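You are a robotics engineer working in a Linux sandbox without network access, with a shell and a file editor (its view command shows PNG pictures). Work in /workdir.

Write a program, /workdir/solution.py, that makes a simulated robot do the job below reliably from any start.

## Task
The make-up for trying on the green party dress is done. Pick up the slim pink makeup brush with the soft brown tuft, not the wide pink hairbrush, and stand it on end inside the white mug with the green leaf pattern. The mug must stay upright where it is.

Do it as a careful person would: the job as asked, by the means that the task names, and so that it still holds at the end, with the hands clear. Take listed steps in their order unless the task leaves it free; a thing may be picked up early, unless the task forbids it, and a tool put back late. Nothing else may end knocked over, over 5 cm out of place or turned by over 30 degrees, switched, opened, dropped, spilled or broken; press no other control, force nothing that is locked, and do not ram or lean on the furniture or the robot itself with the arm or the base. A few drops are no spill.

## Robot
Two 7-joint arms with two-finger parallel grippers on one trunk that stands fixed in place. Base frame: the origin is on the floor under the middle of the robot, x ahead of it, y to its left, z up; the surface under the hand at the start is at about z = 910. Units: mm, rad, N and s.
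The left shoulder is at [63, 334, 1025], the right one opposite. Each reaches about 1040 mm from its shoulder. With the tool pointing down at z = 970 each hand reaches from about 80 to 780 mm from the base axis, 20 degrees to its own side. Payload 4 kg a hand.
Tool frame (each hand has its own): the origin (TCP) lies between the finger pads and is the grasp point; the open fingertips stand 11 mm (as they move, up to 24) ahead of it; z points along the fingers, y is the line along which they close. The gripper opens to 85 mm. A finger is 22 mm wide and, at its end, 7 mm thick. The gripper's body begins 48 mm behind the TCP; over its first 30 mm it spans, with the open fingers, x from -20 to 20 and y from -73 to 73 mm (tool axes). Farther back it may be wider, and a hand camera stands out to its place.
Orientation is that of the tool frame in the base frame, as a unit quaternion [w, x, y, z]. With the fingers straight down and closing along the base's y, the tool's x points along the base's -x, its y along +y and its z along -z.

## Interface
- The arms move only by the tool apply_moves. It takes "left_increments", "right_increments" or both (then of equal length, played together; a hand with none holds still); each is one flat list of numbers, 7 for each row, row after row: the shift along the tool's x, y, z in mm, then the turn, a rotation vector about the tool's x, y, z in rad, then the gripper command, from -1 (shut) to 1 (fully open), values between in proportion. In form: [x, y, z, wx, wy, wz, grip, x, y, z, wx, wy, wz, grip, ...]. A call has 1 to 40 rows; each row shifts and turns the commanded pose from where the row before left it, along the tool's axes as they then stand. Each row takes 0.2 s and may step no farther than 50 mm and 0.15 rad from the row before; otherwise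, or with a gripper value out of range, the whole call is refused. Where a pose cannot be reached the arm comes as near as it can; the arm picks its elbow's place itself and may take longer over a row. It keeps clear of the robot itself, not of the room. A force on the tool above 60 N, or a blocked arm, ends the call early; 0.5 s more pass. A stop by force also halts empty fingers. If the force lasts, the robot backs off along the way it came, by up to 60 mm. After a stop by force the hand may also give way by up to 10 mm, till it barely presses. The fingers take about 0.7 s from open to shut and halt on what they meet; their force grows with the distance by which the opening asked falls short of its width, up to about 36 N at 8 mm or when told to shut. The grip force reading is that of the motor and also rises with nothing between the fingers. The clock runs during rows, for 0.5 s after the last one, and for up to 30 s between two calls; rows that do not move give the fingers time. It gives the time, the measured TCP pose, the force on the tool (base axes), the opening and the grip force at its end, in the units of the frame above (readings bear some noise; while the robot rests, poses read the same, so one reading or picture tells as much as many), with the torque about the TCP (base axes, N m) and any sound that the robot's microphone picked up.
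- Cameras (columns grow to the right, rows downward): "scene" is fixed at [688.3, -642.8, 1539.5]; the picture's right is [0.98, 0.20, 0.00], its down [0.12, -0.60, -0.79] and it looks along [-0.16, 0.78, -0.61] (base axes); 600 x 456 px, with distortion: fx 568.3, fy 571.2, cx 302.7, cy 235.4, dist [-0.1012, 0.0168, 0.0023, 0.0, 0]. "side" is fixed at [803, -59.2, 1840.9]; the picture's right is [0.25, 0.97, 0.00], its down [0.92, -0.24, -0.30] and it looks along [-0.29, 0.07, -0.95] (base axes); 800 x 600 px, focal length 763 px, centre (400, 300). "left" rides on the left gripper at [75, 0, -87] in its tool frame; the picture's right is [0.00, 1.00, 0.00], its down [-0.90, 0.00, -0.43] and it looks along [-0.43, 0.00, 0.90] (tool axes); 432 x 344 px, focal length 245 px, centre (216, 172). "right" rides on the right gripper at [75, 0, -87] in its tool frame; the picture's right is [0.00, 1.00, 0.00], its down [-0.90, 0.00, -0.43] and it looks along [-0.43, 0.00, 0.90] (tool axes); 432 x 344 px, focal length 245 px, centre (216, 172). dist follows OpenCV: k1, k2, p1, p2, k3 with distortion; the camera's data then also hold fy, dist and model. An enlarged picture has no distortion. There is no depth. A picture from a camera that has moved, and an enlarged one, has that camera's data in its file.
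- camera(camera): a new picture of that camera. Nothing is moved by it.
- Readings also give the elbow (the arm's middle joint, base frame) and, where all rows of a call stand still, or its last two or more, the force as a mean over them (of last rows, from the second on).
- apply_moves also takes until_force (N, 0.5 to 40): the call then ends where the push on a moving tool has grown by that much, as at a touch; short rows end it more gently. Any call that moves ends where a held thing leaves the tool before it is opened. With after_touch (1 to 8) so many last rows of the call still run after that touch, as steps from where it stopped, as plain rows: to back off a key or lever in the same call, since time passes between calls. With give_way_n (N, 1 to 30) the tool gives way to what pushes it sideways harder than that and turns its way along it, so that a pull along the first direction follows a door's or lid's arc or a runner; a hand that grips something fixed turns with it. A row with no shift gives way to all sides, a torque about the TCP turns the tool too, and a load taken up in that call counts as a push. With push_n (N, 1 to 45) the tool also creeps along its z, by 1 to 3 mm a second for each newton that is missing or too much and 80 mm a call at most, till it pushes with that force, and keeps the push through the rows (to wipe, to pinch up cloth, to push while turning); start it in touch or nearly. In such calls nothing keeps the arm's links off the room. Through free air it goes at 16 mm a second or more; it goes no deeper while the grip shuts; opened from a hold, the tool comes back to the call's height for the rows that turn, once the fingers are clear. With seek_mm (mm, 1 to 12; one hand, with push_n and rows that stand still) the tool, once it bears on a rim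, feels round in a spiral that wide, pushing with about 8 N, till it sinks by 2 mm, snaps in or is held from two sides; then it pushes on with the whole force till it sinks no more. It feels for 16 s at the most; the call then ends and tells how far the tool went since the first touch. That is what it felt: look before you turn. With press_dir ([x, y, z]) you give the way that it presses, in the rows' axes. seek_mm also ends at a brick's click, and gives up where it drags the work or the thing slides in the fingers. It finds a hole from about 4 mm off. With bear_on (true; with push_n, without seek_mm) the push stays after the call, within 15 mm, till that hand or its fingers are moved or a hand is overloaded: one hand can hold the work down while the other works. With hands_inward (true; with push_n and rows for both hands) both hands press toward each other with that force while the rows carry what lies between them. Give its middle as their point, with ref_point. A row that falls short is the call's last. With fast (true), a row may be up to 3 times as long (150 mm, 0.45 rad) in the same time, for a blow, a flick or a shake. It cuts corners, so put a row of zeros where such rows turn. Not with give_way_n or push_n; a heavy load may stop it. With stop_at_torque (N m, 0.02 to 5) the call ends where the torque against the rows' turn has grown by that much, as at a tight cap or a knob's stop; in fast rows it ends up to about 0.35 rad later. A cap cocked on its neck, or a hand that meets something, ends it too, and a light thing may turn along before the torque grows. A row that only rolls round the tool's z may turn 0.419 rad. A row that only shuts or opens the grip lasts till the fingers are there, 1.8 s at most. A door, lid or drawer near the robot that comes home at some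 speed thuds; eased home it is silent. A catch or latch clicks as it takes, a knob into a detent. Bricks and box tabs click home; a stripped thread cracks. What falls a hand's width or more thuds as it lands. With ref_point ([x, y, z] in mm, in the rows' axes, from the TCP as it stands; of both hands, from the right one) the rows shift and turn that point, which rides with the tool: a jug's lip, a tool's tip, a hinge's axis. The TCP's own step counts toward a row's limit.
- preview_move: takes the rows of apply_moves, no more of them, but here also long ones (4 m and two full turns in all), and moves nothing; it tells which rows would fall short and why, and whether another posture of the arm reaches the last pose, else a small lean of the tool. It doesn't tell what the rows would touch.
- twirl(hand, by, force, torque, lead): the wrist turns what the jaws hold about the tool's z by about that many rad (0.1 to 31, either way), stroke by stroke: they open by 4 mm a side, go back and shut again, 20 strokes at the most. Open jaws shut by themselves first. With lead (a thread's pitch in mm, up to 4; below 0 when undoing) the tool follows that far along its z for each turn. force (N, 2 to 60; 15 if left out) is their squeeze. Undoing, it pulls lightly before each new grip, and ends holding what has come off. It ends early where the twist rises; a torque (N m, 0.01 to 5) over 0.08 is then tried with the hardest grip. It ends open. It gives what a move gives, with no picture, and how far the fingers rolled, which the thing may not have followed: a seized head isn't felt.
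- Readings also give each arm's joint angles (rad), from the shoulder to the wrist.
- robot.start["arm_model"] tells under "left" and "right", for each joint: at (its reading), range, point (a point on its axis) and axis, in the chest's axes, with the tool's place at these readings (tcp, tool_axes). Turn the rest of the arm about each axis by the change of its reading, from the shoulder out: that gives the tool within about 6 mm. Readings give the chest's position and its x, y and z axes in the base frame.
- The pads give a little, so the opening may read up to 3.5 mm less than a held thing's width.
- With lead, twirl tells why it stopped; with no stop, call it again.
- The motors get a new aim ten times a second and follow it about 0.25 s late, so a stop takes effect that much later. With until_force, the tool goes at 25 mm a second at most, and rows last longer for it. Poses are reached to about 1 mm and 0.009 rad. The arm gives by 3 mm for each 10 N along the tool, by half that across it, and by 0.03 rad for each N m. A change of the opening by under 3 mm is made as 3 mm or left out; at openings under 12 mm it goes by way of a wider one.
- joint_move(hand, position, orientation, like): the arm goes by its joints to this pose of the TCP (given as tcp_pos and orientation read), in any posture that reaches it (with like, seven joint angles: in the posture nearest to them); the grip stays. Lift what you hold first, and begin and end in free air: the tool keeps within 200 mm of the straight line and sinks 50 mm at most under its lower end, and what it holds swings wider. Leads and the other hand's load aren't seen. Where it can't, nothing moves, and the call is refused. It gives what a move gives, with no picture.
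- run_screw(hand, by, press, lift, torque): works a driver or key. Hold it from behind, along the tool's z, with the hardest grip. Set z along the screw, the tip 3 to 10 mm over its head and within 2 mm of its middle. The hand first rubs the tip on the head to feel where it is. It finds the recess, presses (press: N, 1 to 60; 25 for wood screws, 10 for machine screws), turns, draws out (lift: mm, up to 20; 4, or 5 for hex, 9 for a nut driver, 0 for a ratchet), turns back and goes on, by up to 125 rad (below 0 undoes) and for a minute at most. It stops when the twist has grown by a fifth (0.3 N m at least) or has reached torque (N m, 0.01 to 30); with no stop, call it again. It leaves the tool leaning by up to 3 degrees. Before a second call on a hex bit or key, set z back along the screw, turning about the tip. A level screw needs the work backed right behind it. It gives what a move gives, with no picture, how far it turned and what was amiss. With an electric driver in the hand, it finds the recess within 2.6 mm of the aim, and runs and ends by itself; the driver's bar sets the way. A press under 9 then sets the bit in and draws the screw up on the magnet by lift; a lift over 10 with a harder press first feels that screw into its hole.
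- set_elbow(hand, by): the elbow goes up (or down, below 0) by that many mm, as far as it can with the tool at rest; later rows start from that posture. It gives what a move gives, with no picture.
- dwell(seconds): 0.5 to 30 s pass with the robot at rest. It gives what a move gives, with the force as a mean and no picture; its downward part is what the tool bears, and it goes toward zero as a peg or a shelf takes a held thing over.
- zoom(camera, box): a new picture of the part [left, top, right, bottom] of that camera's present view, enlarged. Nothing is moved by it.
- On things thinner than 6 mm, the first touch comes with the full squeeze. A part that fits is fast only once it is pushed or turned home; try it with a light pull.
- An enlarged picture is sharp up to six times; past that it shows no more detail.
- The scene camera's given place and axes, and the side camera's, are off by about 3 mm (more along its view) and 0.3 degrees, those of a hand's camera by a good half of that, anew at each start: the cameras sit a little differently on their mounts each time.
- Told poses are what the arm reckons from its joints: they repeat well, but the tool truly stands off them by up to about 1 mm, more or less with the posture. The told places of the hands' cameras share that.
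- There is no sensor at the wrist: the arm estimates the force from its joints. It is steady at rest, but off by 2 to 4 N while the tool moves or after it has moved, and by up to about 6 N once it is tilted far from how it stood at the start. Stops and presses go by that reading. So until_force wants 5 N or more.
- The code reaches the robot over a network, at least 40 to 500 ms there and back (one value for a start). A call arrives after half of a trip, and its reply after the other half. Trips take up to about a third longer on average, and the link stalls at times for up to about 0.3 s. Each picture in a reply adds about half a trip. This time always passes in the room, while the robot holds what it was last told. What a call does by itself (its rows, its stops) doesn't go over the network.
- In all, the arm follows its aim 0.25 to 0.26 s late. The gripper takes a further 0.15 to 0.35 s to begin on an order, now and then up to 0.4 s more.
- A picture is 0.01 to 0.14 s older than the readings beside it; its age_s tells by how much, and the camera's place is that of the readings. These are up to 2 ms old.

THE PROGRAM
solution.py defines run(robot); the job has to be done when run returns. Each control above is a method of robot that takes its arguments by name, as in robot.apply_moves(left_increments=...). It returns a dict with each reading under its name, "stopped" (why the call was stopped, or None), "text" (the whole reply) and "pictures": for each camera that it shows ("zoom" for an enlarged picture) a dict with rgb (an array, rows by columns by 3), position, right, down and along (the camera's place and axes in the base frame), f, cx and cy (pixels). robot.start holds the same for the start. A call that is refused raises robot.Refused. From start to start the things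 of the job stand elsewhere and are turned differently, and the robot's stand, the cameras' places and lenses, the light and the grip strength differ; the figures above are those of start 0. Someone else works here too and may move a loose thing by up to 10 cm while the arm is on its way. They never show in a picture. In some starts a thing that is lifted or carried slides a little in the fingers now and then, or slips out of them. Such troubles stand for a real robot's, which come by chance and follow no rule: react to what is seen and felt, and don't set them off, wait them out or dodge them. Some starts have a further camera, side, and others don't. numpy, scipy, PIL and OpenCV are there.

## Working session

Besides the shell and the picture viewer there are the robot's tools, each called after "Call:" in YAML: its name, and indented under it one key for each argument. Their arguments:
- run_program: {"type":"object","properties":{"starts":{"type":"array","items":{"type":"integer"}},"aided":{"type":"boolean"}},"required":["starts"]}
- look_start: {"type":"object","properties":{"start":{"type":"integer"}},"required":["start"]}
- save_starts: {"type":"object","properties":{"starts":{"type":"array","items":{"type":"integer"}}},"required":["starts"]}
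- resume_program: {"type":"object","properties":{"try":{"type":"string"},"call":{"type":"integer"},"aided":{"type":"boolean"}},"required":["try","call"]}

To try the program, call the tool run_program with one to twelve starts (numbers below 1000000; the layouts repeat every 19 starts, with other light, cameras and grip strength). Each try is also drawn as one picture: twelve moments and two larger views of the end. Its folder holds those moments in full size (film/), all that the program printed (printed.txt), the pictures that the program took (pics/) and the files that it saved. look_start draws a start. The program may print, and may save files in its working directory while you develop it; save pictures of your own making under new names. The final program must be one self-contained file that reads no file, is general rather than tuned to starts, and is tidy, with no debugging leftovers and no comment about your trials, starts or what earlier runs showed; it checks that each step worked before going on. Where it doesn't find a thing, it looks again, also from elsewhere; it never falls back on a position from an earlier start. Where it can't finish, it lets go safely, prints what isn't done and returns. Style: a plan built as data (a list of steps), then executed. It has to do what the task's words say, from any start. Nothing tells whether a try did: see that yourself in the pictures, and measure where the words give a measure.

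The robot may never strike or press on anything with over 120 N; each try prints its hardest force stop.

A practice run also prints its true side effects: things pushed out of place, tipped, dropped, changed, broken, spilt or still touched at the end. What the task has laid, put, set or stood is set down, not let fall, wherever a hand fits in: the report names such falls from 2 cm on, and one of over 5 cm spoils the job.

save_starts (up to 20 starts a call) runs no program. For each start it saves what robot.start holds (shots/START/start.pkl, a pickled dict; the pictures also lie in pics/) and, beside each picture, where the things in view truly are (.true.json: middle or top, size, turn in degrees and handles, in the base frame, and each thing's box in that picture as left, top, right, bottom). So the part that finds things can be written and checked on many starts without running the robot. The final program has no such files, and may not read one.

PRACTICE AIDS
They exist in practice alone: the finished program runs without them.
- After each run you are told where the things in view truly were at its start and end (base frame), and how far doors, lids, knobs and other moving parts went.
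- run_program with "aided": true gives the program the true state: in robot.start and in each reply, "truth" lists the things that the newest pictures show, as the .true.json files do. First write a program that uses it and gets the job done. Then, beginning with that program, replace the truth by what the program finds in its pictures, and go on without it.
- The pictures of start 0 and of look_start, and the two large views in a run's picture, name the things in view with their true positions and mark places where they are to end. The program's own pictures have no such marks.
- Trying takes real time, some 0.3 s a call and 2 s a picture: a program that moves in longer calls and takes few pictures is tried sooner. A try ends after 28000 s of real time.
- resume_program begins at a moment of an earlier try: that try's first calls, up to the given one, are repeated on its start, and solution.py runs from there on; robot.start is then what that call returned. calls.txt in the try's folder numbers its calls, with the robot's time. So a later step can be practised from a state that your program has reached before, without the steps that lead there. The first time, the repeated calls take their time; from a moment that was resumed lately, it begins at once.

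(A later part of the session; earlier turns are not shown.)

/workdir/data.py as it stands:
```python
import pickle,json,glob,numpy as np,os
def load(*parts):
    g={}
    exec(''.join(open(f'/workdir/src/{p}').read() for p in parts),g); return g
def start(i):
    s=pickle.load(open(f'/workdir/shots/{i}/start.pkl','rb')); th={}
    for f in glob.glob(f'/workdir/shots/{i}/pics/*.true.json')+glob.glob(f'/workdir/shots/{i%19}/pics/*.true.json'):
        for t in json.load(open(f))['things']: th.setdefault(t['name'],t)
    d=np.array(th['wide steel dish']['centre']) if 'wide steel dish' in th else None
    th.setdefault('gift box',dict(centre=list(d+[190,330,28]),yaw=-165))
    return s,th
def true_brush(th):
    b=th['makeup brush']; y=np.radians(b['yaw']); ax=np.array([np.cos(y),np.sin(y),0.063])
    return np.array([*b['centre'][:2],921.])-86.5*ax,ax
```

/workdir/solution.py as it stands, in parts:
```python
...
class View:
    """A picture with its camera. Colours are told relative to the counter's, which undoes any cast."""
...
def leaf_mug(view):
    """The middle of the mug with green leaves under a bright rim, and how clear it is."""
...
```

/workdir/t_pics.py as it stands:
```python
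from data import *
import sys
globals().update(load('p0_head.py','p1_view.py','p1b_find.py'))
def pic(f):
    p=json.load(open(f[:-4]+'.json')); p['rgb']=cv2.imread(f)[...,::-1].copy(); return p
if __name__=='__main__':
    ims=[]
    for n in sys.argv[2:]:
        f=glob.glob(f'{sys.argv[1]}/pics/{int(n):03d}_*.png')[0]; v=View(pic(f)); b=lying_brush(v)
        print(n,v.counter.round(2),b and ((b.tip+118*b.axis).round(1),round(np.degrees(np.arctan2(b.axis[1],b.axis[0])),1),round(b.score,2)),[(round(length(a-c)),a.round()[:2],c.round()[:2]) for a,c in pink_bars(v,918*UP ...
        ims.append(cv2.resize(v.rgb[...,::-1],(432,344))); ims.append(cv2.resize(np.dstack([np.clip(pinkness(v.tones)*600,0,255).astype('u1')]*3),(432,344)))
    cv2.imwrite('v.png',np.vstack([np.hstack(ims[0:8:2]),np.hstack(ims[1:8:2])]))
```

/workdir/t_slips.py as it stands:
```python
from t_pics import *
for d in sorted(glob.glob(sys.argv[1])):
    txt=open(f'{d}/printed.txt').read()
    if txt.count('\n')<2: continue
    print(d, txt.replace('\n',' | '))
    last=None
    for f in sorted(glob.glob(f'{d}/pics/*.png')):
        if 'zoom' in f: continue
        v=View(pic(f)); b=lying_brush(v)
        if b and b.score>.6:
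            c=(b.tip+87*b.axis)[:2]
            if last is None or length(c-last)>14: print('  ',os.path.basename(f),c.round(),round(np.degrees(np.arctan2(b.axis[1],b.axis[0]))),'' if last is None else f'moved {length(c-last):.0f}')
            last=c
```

View /workdir/runs/019_start225/film.png

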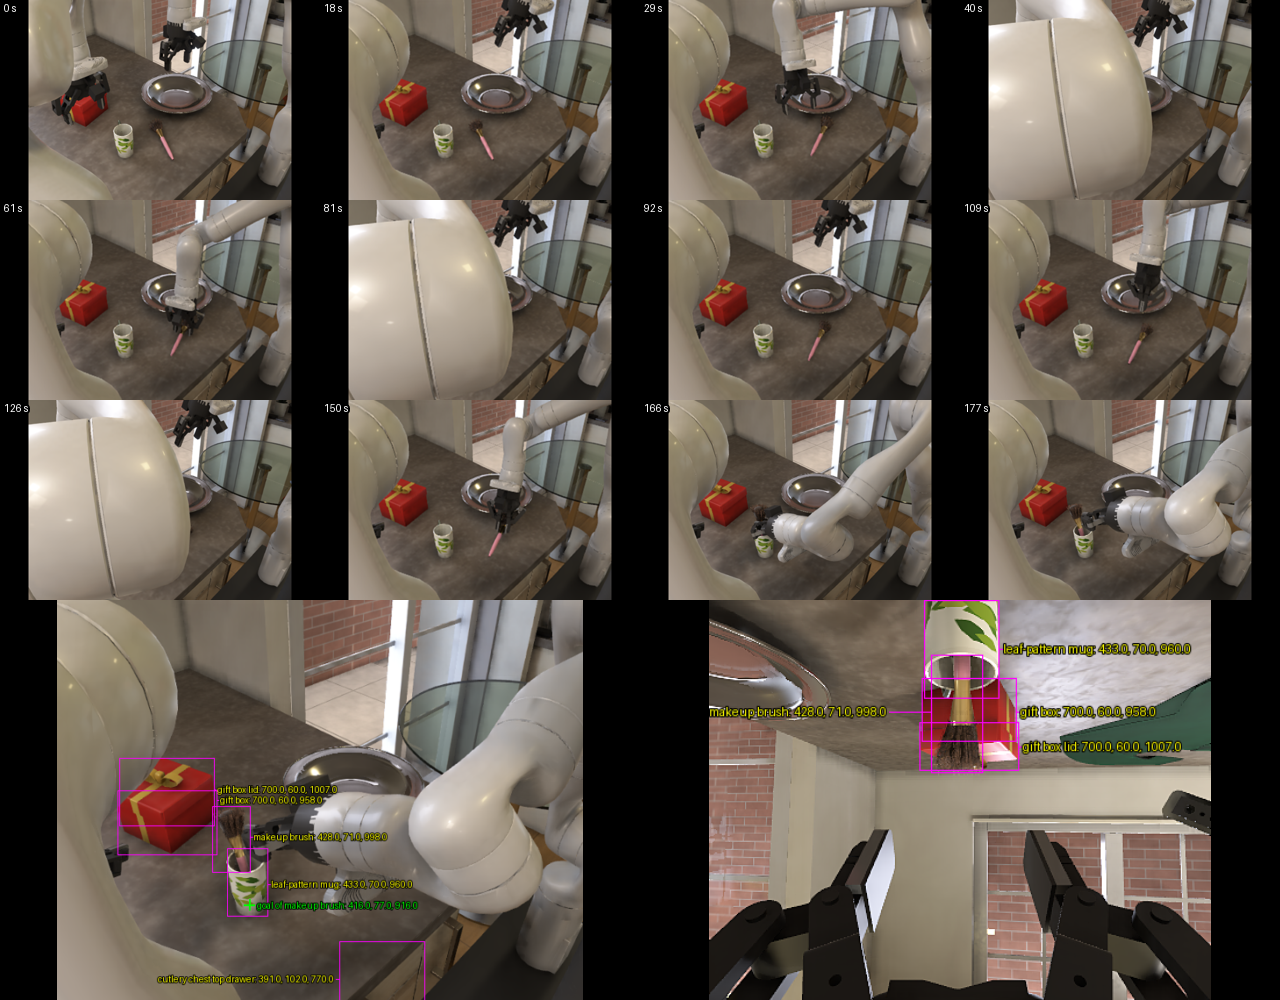

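Call:
run_program:
  starts: [236,237,238,239,240,241,242,243,244,245,246,247]

```text
start 236: the program ran to its end; ended at 49 s after 50 calls; force stops 0; side effects: none; picture: runs/020_start236/film.png
truly, at the start (base frame, mm): makeup brush middle [603.0, 11.0, 926.0], turned -158.0 degrees; leaf mug top [393.0, -48.0, 916.0], turned 121.0 degrees; delivery note middle [470.0, 220.0, 911.0], its own corners [[411.0, 279.0, 910.0], [392.0, 191.0, 910.0], [529.0, 161.0, 910.0], [548.0, 249.0, 910.0]], 100% lying open; leaf-pattern mug middle [384.0, -33.0, 960.0], turned 121.0 degrees; cutlery chest top drawer middle [491.0, 3.0, 770.0], slid to 0.0 (shut 0.0, open 400.0); wide steel dish middle [610.0, -370.0, 930.0], turned 180.0 degrees
truly, at the end (base frame, mm): makeup brush middle [393.0, -56.0, 1000.0], turned -92.0 degrees; leaf mug top [393.0, -48.0, 916.0], turned 121.0 degrees; leaf-pattern mug middle [384.0, -32.0, 960.0], turned 121.0 degrees; delivery note middle [470.0, 220.0, 911.0], its own corners [[411.0, 279.0, 910.0], [392.0, 191.0, 910.0], [529.0, 161.0, 910.0], [548.0, 249.0, 910.0]], 100% lying open; cutlery chest top drawer middle [491.0, 3.0, 770.0], slid to 0.0 (shut 0.0, open 400.0); gift box lid middle [800.0, -40.0, 1007.0], turned -165.0 degrees; gift box middle [800.0, -40.0, 958.0], turned -165.0 degrees
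truly, parts that move: cutlery chest top drawer slides from 0 (shut) to 400 (open) mm: 0 at the start, 0 to 0 on the way, 0 at the end; cutlery chest middle drawer slides from 0 (shut) to 400 (open) mm: 0 at the start, 0 to 0 on the way, 0 at the end
Done: the makeup brush stands in the leaf mug.

start 237: the program ran to its end; ended at 93 s after 72 calls; force stops 0; side effects: none; picture: runs/020_start237/film.png
truly, at the start (base frame, mm): makeup brush middle [334.0, 219.0, 926.0], turned -5.0 degrees; leaf mug top [428.0, -46.0, 916.0], turned 58.0 degrees; delivery note middle [370.0, 320.0, 911.0], its own corners [[311.0, 378.0, 910.0], [292.0, 290.0, 910.0], [429.0, 261.0, 910.0], [448.0, 349.0, 910.0]], 100% lying open; leaf-pattern mug middle [438.0, -31.0, 960.0], turned 58.0 degrees; wide steel dish middle [510.0, -270.0, 930.0], turned 180.0 degrees; gift box lid middle [700.0, 60.0, 1007.0], turned -165.0 degrees; gift box middle [700.0, 60.0, 958.0], turned -165.0 degrees
truly, at the end (base frame, mm): makeup brush middle [425.0, -54.0, 999.0], turned -92.0 degrees; leaf mug top [428.0, -46.0, 916.0], turned 58.0 degrees; leaf-pattern mug middle [438.0, -31.0, 960.0], turned 58.0 degrees; gift box lid middle [700.0, 60.0, 1007.0], turned -165.0 degrees; gift box middle [700.0, 60.0, 958.0], turned -165.0 degrees; delivery note middle [370.0, 320.0, 911.0], its own corners [[311.0, 378.0, 910.0], [292.0, 290.0, 910.0], [429.0, 261.0, 910.0], [448.0, 349.0, 910.0]], 100% lying open; wide steel dish middle [510.0, -270.0, 930.0], turned 180.0 degrees
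take: the brush doesn't show under the hand
Done: the makeup brush stands in the leaf mug.

start 238: the program ran to its end; ended at 56 s after 51 calls; force stops 0; side effects: none; picture: runs/020_start238/film.png
truly, at the start (base frame, mm): makeup brush middle [437.0, 178.0, 926.0], turned 3.0 degrees; leaf mug top [459.0, -100.0, 916.0], turned 157.0 degrees; delivery note middle [420.0, 270.0, 911.0], its own corners [[361.0, 328.0, 910.0], [342.0, 240.0, 910.0], [479.0, 211.0, 910.0], [498.0, 299.0, 910.0]], 100% lying open; leaf-pattern mug middle [442.0, -93.0, 960.0], turned 157.0 degrees; cutlery chest top drawer middle [441.0, 52.0, 770.0], slid to 0.0 (shut 0.0, open 400.0); wide steel dish middle [560.0, -320.0, 930.0], turned 180.0 degrees; gift box lid middle [750.0, 10.0, 1007.0], turned -165.0 degrees; gift box middle [750.0, 10.0, 958.0], turned -165.0 degrees
truly, at the end (base frame, mm): makeup brush middle [457.0, -108.0, 1000.0], turned -96.0 degrees; leaf mug top [459.0, -100.0, 916.0], turned 157.0 degrees; leaf-pattern mug middle [442.0, -93.0, 960.0], turned 157.0 degrees; gift box lid middle [750.0, 10.0, 1007.0], turned -165.0 degrees; gift box middle [750.0, 10.0, 958.0], turned -165.0 degrees; delivery note middle [420.0, 270.0, 911.0], its own corners [[361.0, 328.0, 910.0], [342.0, 240.0, 910.0], [479.0, 211.0, 910.0], [498.0, 299.0, 910.0]], 100% lying open; cutlery chest top drawer middle [441.0, 52.0, 770.0], slid to 0.0 (shut 0.0, open 400.0); wide steel dish middle [560.0, -320.0, 930.0], turned 180.0 degrees
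truly, parts that move: cutlery chest top drawer slides from 0 (shut) to 400 (open) mm: 0 at the start, 0 to 0 on the way, 0 at the end; cutlery chest middle drawer slides from 0 (shut) to 400 (open) mm: 0 at the start, 0 to 0 on the way, 0 at the end
Done: the makeup brush stands in the leaf mug.

start 239: the program ran to its end; ended at 180 s after 107 calls; force stops 0; side effects: none; picture: runs/020_start239/film.png
truly, at the start (base frame, mm): makeup brush middle [408.0, 56.0, 926.0], turned 85.0 degrees; leaf mug top [319.0, -353.0, 916.0], turned 177.0 degrees; gift box lid middle [700.0, -40.0, 1007.0], turned -165.0 degrees; gift box middle [700.0, -40.0, 958.0], turned -165.0 degrees; leaf-pattern mug middle [301.0, -352.0, 960.0], turned 177.0 degrees; delivery note middle [370.0, 220.0, 911.0], its own corners [[311.0, 278.0, 910.0], [292.0, 190.0, 910.0], [429.0, 161.0, 910.0], [448.0, 249.0, 910.0]], 100% lying open; wide steel dish middle [510.0, -370.0, 930.0], turned 180.0 degrees; cutlery chest top drawer middle [391.0, 2.0, 770.0], slid to 0.0 (shut 0.0, open 400.0)
truly, at the end (base frame, mm): makeup brush middle [326.0, -363.0, 999.0], turned -95.0 degrees; leaf mug top [319.0, -353.0, 916.0], turned 176.0 degrees; leaf-pattern mug middle [301.0, -352.0, 960.0], turned 176.0 degrees; wide steel dish middle [510.0, -370.0, 930.0], turned 180.0 degrees; cutlery chest top drawer middle [391.0, 2.0, 770.0], slid to 0.0 (shut 0.0, open 400.0); gift box lid middle [700.0, -40.0, 1007.0], turned -165.0 degrees
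truly, parts that move: cutlery chest top drawer slides from 0 (shut) to 400 (open) mm: 0 at the start, 0 to 0 on the way, 0 at the end; cutlery chest middle drawer slides from 0 (shut) to 400 (open) mm: 0 at the start, 0 to 0 on the way, 0 at the end
lift: the brush left the fingers
carry: the brush left the fingers
Done: the makeup brush stands in the leaf mug.

start 240: the program ran to its end; ended at 79 s after 71 calls; force stops 0; side effects: none; picture: runs/020_start240/film.png
truly, at the start (base frame, mm): makeup brush middle [404.0, -9.0, 926.0], turned -36.0 degrees; leaf mug top [469.0, -160.0, 916.0], turned 42.0 degrees; leaf-pattern mug middle [483.0, -148.0, 960.0], turned 42.0 degrees; wide steel dish middle [510.0, -370.0, 930.0], turned 180.0 degrees; gift box lid middle [700.0, -40.0, 1007.0], turned -165.0 degrees; delivery note middle [370.0, 220.0, 911.0], its own corners [[311.0, 279.0, 910.0], [292.0, 191.0, 910.0], [429.0, 161.0, 910.0], [448.0, 249.0, 910.0]], 100% lying open; gift box middle [700.0, -40.0, 958.0], turned -165.0 degrees; cutlery chest top drawer middle [391.0, 3.0, 770.0], slid to 0.0 (shut 0.0, open 400.0)
truly, at the end (base frame, mm): makeup brush middle [475.0, -166.0, 999.0], turned -34.0 degrees; leaf mug top [469.0, -160.0, 916.0], turned 42.0 degrees; leaf-pattern mug middle [483.0, -148.0, 960.0], turned 42.0 degrees; gift box lid middle [700.0, -40.0, 1007.0], turned -165.0 degrees; gift box middle [700.0, -40.0, 958.0], turned -165.0 degrees; delivery note middle [370.0, 220.0, 911.0], its own corners [[311.0, 279.0, 910.0], [292.0, 191.0, 910.0], [429.0, 161.0, 910.0], [448.0, 249.0, 910.0]], 100% lying open; wide steel dish middle [510.0, -370.0, 930.0], turned 180.0 degrees
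truly, parts that move: cutlery chest top drawer slides from 0 (shut) to 400 (open) mm: 0 at the start, 0 to 0 on the way, 0 at the end; cutlery chest middle drawer slides from 0 (shut) to 400 (open) mm: 0 at the start, 0 to 0 on the way, 0 at the end
take: the brush doesn't show under the hand
Done: the makeup brush stands in the leaf mug.

start 241: the program ran to its end; ended at 120 s after 73 calls; force stops 0; side effects: none; picture: runs/020_start241/film.png
truly, at the start (base frame, mm): makeup brush middle [505.0, 36.0, 926.0], turned 125.0 degrees; leaf mug top [334.0, -246.0, 916.0], turned 126.0 degrees; leaf-pattern mug middle [323.0, -232.0, 960.0], turned 126.0 degrees; delivery note middle [470.0, 270.0, 911.0], its own corners [[411.0, 328.0, 910.0], [392.0, 240.0, 910.0], [529.0, 211.0, 910.0], [548.0, 299.0, 910.0]], 100% lying open; wide steel dish middle [610.0, -320.0, 930.0], turned 180.0 degrees; cutlery chest top drawer middle [491.0, 52.0, 770.0], slid to 0.0 (shut 0.0, open 400.0); gift box lid middle [800.0, 10.0, 1007.0], turned -165.0 degrees; gift box middle [800.0, 10.0, 958.0], turned -165.0 degrees
truly, at the end (base frame, mm): makeup brush middle [334.0, -255.0, 1000.0], turned -68.0 degrees; leaf mug top [334.0, -246.0, 916.0], turned 126.0 degrees; leaf-pattern mug middle [323.0, -232.0, 960.0], turned 126.0 degrees; wide steel dish middle [610.0, -320.0, 930.0], turned 180.0 degrees
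truly, parts that move: cutlery chest top drawer slides from 0 (shut) to 400 (open) mm: 0 at the start, 0 to 0 on the way, 0 at the end; cutlery chest middle drawer slides from 0 (shut) to 400 (open) mm: 0 at the start, 0 to 0 on the way, 0 at the end
take: the brush doesn't show under the hand
Done: the makeup brush stands in the leaf mug.

start 242: the program ran to its end; ended at 60 s after 61 calls; force stops 0; side effects: none; picture: runs/020_start242/film.png
truly, at the start (base frame, mm): makeup brush middle [370.0, 43.0, 926.0], turned 158.0 degrees; leaf mug top [287.0, -124.0, 916.0], turned 104.0 degrees; leaf-pattern mug middle [283.0, -107.0, 960.0], turned 104.0 degrees; wide steel dish middle [560.0, -270.0, 930.0], turned 180.0 degrees; delivery note middle [420.0, 320.0, 911.0], its own corners [[361.0, 378.0, 910.0], [342.0, 290.0, 910.0], [479.0, 261.0, 910.0], [498.0, 349.0, 910.0]], 100% lying open; cutlery chest top drawer middle [441.0, 102.0, 770.0], slid to 0.0 (shut 0.0, open 400.0); gift box lid middle [750.0, 60.0, 1007.0], turned -165.0 degrees; gift box middle [750.0, 60.0, 958.0], turned -165.0 degrees
truly, at the end (base frame, mm): makeup brush middle [285.0, -132.0, 999.0], turned -101.0 degrees; leaf mug top [287.0, -124.0, 916.0], turned 104.0 degrees; leaf-pattern mug middle [283.0, -107.0, 960.0], turned 104.0 degrees; wide steel dish middle [560.0, -270.0, 930.0], turned 180.0 degrees; cutlery chest top drawer middle [441.0, 102.0, 770.0], slid to 0.0 (shut 0.0, open 400.0); delivery note middle [420.0, 320.0, 911.0], its own corners [[361.0, 378.0, 910.0], [342.0, 290.0, 910.0], [479.0, 261.0, 910.0], [498.0, 349.0, 910.0]], 100% lying open
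truly, parts that move: cutlery chest top drawer slides from 0 (shut) to 400 (open) mm: 0 at the start, 0 to 0 on the way, 0 at the end; cutlery chest middle drawer slides from 0 (shut) to 400 (open) mm: 0 at the start, 0 to 0 on the way, 0 at the end
Done: the makeup brush stands in the leaf mug.

start 243: the program ran to its end; ended at 97 s after 73 calls; force stops 0; side effects: none; picture: runs/020_start243/film.png
truly, at the start (base frame, mm): makeup brush middle [318.0, 32.0, 926.0], turned -21.0 degrees; leaf mug top [604.0, -136.0, 916.0], turned 75.0 degrees; delivery note middle [420.0, 220.0, 911.0], its own corners [[361.0, 278.0, 910.0], [342.0, 190.0, 910.0], [479.0, 161.0, 910.0], [498.0, 249.0, 910.0]], 100% lying open; leaf-pattern mug middle [609.0, -119.0, 960.0], turned 75.0 degrees; wide steel dish middle [560.0, -370.0, 930.0], turned 180.0 degrees; gift box lid middle [750.0, -40.0, 1007.0], turned -165.0 degrees; gift box middle [750.0, -40.0, 958.0], turned -165.0 degrees
truly, at the end (base frame, mm): makeup brush middle [617.0, -131.0, 998.0], turned -21.0 degrees; leaf mug top [604.0, -136.0, 916.0], turned 75.0 degrees; leaf-pattern mug middle [609.0, -119.0, 960.0], turned 75.0 degrees; gift box lid middle [750.0, -40.0, 1007.0], turned -165.0 degrees; delivery note middle [420.0, 220.0, 911.0], its own corners [[361.0, 278.0, 910.0], [342.0, 190.0, 910.0], [479.0, 161.0, 910.0], [498.0, 249.0, 910.0]], 100% lying open; gift box middle [750.0, -40.0, 958.0], turned -165.0 degrees; wide steel dish middle [560.0, -370.0, 930.0], turned 180.0 degrees
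take: the brush doesn't show under the hand
Done: the makeup brush stands in the leaf mug.

start 244: the program ran to its end; ended at 157 s after 106 calls; force stops 0; side effects: none; picture: runs/020_start244/film.png
truly, at the start (base frame, mm): makeup brush middle [362.0, -45.0, 926.0], turned -24.0 degrees; leaf mug top [416.0, 77.0, 916.0], turned -24.0 degrees; leaf-pattern mug middle [433.0, 70.0, 960.0], turned -24.0 degrees; delivery note middle [370.0, 320.0, 911.0], its own corners [[311.0, 378.0, 910.0], [292.0, 290.0, 910.0], [429.0, 261.0, 910.0], [448.0, 349.0, 910.0]], 100% lying open; gift box lid middle [700.0, 60.0, 1007.0], turned -165.0 degrees; wide steel dish middle [510.0, -270.0, 930.0], turned 180.0 degrees; gift box middle [700.0, 60.0, 958.0], turned -165.0 degrees; cutlery chest top drawer middle [391.0, 102.0, 770.0], slid to 0.0 (shut 0.0, open 400.0)
truly, at the end (base frame, mm): makeup brush middle [423.0, 89.0, 998.0], turned 25.0 degrees; leaf mug top [416.0, 77.0, 916.0], turned -24.0 degrees; leaf-pattern mug middle [433.0, 70.0, 960.0], turned -24.0 degrees; wide steel dish middle [510.0, -270.0, 930.0], turned 180.0 degrees; gift box lid middle [700.0, 60.0, 1007.0], turned -165.0 degrees; gift box middle [700.0, 60.0, 958.0], turned -165.0 degrees; cutlery chest top drawer middle [391.0, 102.0, 770.0], slid to 0.0 (shut 0.0, open 400.0); delivery note middle [370.0, 320.0, 911.0], its own corners [[311.0, 378.0, 910.0], [292.0, 290.0, 910.0], [429.0, 261.0, 910.0], [448.0, 349.0, 910.0]], 100% lying open
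truly, parts that move: cutlery chest top drawer slides from 0 (shut) to 400 (open) mm: 0 at the start, 0 to 0 on the way, 0 at the end; cutlery chest middle drawer slides from 0 (shut) to 400 (open) mm: 0 at the start, 0 to 0 on the way, 0 at the end
take: the brush doesn't show under the hand
Done: the makeup brush stands in the leaf mug.

start 245: the program ran to its end; ended at 68 s after 52 calls; force stops 0; side effects: none; picture: runs/020_start245/film.png
truly, at the start (base frame, mm): makeup brush middle [327.0, 119.0, 926.0], turned 108.0 degrees; delivery note middle [470.0, 270.0, 911.0], its own corners [[411.0, 328.0, 910.0], [392.0, 240.0, 910.0], [529.0, 211.0, 910.0], [548.0, 299.0, 910.0]], 100% lying open; leaf-pattern mug middle [622.0, -10.0, 960.0], turned -57.0 degrees; wide steel dish middle [610.0, -320.0, 930.0], turned 180.0 degrees; cutlery chest top drawer middle [491.0, 52.0, 770.0], slid to 0.0 (shut 0.0, open 400.0); gift box lid middle [800.0, 10.0, 1007.0], turned -165.0 degrees; gift box middle [800.0, 10.0, 958.0], turned -165.0 degrees
truly, at the end (base frame, mm): makeup brush middle [614.0, -3.0, 1000.0], turned -68.0 degrees; leaf mug top [612.0, 5.0, 916.0], turned -57.0 degrees; leaf-pattern mug middle [622.0, -10.0, 960.0], turned -57.0 degrees; delivery note middle [470.0, 270.0, 911.0], its own corners [[411.0, 328.0, 910.0], [392.0, 240.0, 910.0], [529.0, 211.0, 910.0], [548.0, 299.0, 910.0]], 100% lying open; gift box lid middle [800.0, 10.0, 1007.0], turned -165.0 degrees; gift box middle [800.0, 10.0, 958.0], turned -165.0 degrees; cutlery chest top drawer middle [491.0, 52.0, 770.0], slid to 0.0 (shut 0.0, open 400.0); wide steel dish middle [610.0, -320.0, 930.0], turned 180.0 degrees
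truly, parts that move: cutlery chest top drawer slides from 0 (shut) to 400 (open) mm: 0 at the start, 0 to 0 on the way, 0 at the end; cutlery chest middle drawer slides from 0 (shut) to 400 (open) mm: 0 at the start, 0 to 0 on the way, 0 at the end
Done: the makeup brush stands in the leaf mug.

start 246: the program ran to its end; ended at 47 s after 49 calls; force stops 0; side effects: none; picture: runs/020_start246/film.png
truly, at the start (base frame, mm): makeup brush middle [423.0, 120.0, 926.0], turned -109.0 degrees; leaf mug top [296.0, -40.0, 916.0], turned -119.0 degrees; leaf-pattern mug middle [287.0, -56.0, 960.0], turned -119.0 degrees; delivery note middle [420.0, 270.0, 911.0], its own corners [[361.0, 328.0, 910.0], [342.0, 240.0, 910.0], [479.0, 211.0, 910.0], [498.0, 299.0, 910.0]], 100% lying open; wide steel dish middle [560.0, -320.0, 930.0], turned 180.0 degrees; cutlery chest top drawer middle [441.0, 52.0, 770.0], slid to 0.0 (shut 0.0, open 400.0); gift box lid middle [750.0, 10.0, 1007.0], turned -165.0 degrees; gift box middle [750.0, 10.0, 958.0], turned -165.0 degrees
truly, at the end (base frame, mm): makeup brush middle [290.0, -47.0, 1000.0], turned -112.0 degrees; leaf mug top [296.0, -40.0, 916.0], turned -119.0 degrees; leaf-pattern mug middle [287.0, -56.0, 960.0], turned -119.0 degrees; delivery note middle [420.0, 270.0, 911.0], its own corners [[361.0, 328.0, 910.0], [342.0, 240.0, 910.0], [479.0, 211.0, 910.0], [498.0, 299.0, 910.0]], 100% lying open; cutlery chest top drawer middle [441.0, 52.0, 770.0], slid to 0.0 (shut 0.0, open 400.0)
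truly, parts that move: cutlery chest top drawer slides from 0 (shut) to 400 (open) mm: 0 at the start, 0 to 0 on the way, 0 at the end; cutlery chest middle drawer slides from 0 (shut) to 400 (open) mm: 0 at the start, 0 to 0 on the way, 0 at the end
Done: the makeup brush stands in the leaf mug.

start 247: the program ran to its end; ended at 169 s after 137 calls; force stops 0; side effects: none; picture: runs/020_start247/film.png
truly, at the start (base frame, mm): makeup brush middle [774.0, 104.0, 926.0], turned -24.0 degrees; leaf mug top [582.0, -147.0, 916.0], turned -15.0 degrees; delivery note middle [470.0, 220.0, 911.0], its own corners [[411.0, 278.0, 910.0], [392.0, 190.0, 910.0], [529.0, 161.0, 910.0], [548.0, 249.0, 910.0]], 100% lying open; leaf-pattern mug middle [599.0, -152.0, 960.0], turned -15.0 degrees; wide steel dish middle [610.0, -370.0, 930.0], turned 180.0 degrees; gift box lid middle [800.0, -40.0, 1007.0], turned -165.0 degrees; gift box middle [800.0, -40.0, 958.0], turned -165.0 degrees
truly, at the end (base frame, mm): makeup brush middle [590.0, -151.0, 999.0], turned -12.0 degrees; leaf mug top [582.0, -147.0, 916.0], turned -15.0 degrees; leaf-pattern mug middle [599.0, -152.0, 960.0], turned -15.0 degrees; wide steel dish middle [610.0, -370.0, 930.0], turned 180.0 degrees; gift box lid middle [800.0, -40.0, 1007.0], turned -165.0 degrees; gift box middle [800.0, -40.0, 958.0], turned -165.0 degrees; delivery note middle [470.0, 220.0, 911.0], its own corners [[411.0, 278.0, 910.0], [392.0, 190.0, 910.0], [529.0, 161.0, 910.0], [548.0, 249.0, 910.0]], 100% lying open
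take: the brush doesn't show under the hand
carry: the brush left the fingers
Done: the makeup brush stands in the leaf mug.
```

```bash
cd /workdir && python3 t_slips.py 'runs/020*'; cmp solution.py good_v4.py && cmp solution.py runs/020_start247/solution.py && echo "solution.py is the tested build"; python3 - <<'E'
import glob,cv2,numpy as np,json,os
from t_pics import *
ims=[]
for d in sorted(glob.glob('runs/019*')+glob.glob('runs/020*')):
    fs=sorted(glob.glob(d+'/pics/*_zoom.png'))[-4:]
    best=max(fs,key=lambda f:(lambda v:(leaf_mug(v) or (0,0))[1]-.6*(v.axes[2,2]<-.85))(View(pic(f))))
    im=cv2.resize(cv2.imread(best),(300,235)); cv2.putText(im,d[-3:],(5,22),0,.7,(0,255,255),2); ims.append(im)
cv2.imwrite('v.png',np.vstack([np.hstack(ims[k:k+6]) for k in range(0,24,6)]))
E
grep -c 'left the fingers' runs/019*/printed.txt runs/020*/printed.txt | grep -v ':0'; grep -l "doesn't show" runs/019*/printed.txt runs/020*/printed.txt | wc -l
```

```text
runs/020_start237 take: the brush doesn't show under the hand | Done: the makeup brush stands in the leaf mug. | 
   000_right.png [335. 219.] -5 
   020_right.png [276. 208.] -7 moved 60
runs/020_start239 lift: the brush left the fingers | carry: the brush left the fingers | Done: the makeup brush stands in the leaf mug. | 
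   000_scene.png [409.  48.] 85 
   068_left.png [ 354. -138.] 14 moved 203
   098_right.png [ 402. -113.] 14 moved 51
runs/020_start240 take: the brush doesn't show under the hand | Done: the makeup brush stands in the leaf mug. | 
   000_left.png [405. -10.] -36 
   032_scene.png [334. -23.] -60 moved 75
runs/020_start241 take: the brush doesn't show under the hand | Done: the makeup brush stands in the leaf mug. | 
   000_left.png [509.  34.] 124 
   034_left.png [458. 104.] 125 moved 81
runs/020_start243 take: the brush doesn't show under the hand | Done: the makeup brush stands in the leaf mug. | 
   000_scene.png [315.  36.] -21 
   027_left.png [357. -41.] -44 moved 82
runs/020_start244 take: the brush doesn't show under the hand | Done: the makeup brush stands in the leaf mug. | 
   000_left.png [361. -45.] -24 
   034_left.png [434.  -4.] 4 moved 82
   068_right.png [532. 278.] 38 moved 296
   077_side.png [539. 276.] 38 moved 15
runs/020_start247 take: the brush doesn't show under the hand | carry: the brush left the fingers | Done: the makeup brush stands in the leaf mug. | 
   000_scene.png [776. 104.] -24 
   038_left.png [529.  95.] 10 moved 246
   070_left.png [479.  92.] 10 moved 50
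solution.py is the tested build
runs/019_start225/printed.txt:2
runs/019_start228/printed.txt:1
runs/019_start231/printed.txt:2
runs/019_start233/printed.txt:1
runs/020_start239/printed.txt:2
runs/020_start247/printed.txt:1
10
```

View /workdir/v.png

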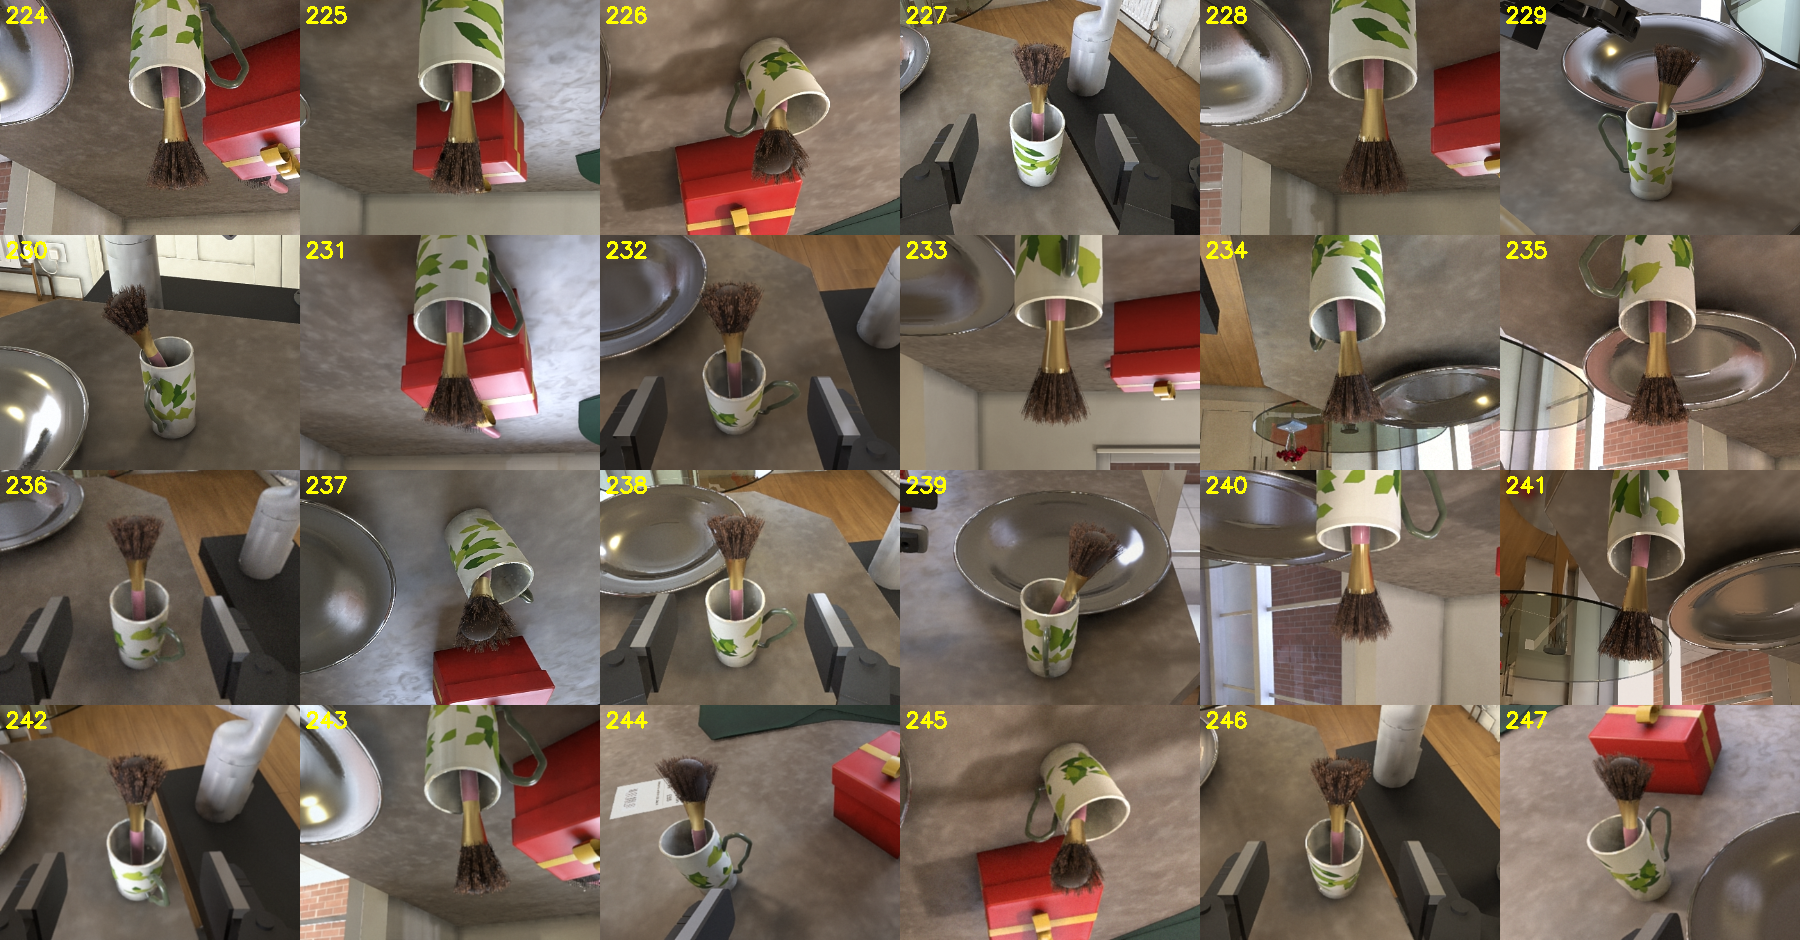

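```bash
cd /workdir && cmp solution.py good_v4.py && echo identical && python3 -m py_compile solution.py && echo compiles && wc -l solution.py && grep -nE "open\(|truth|imwrite|\.save\(|pickle" solution.py; echo done
```

```text
identical
compiles
1297 solution.py
done
```

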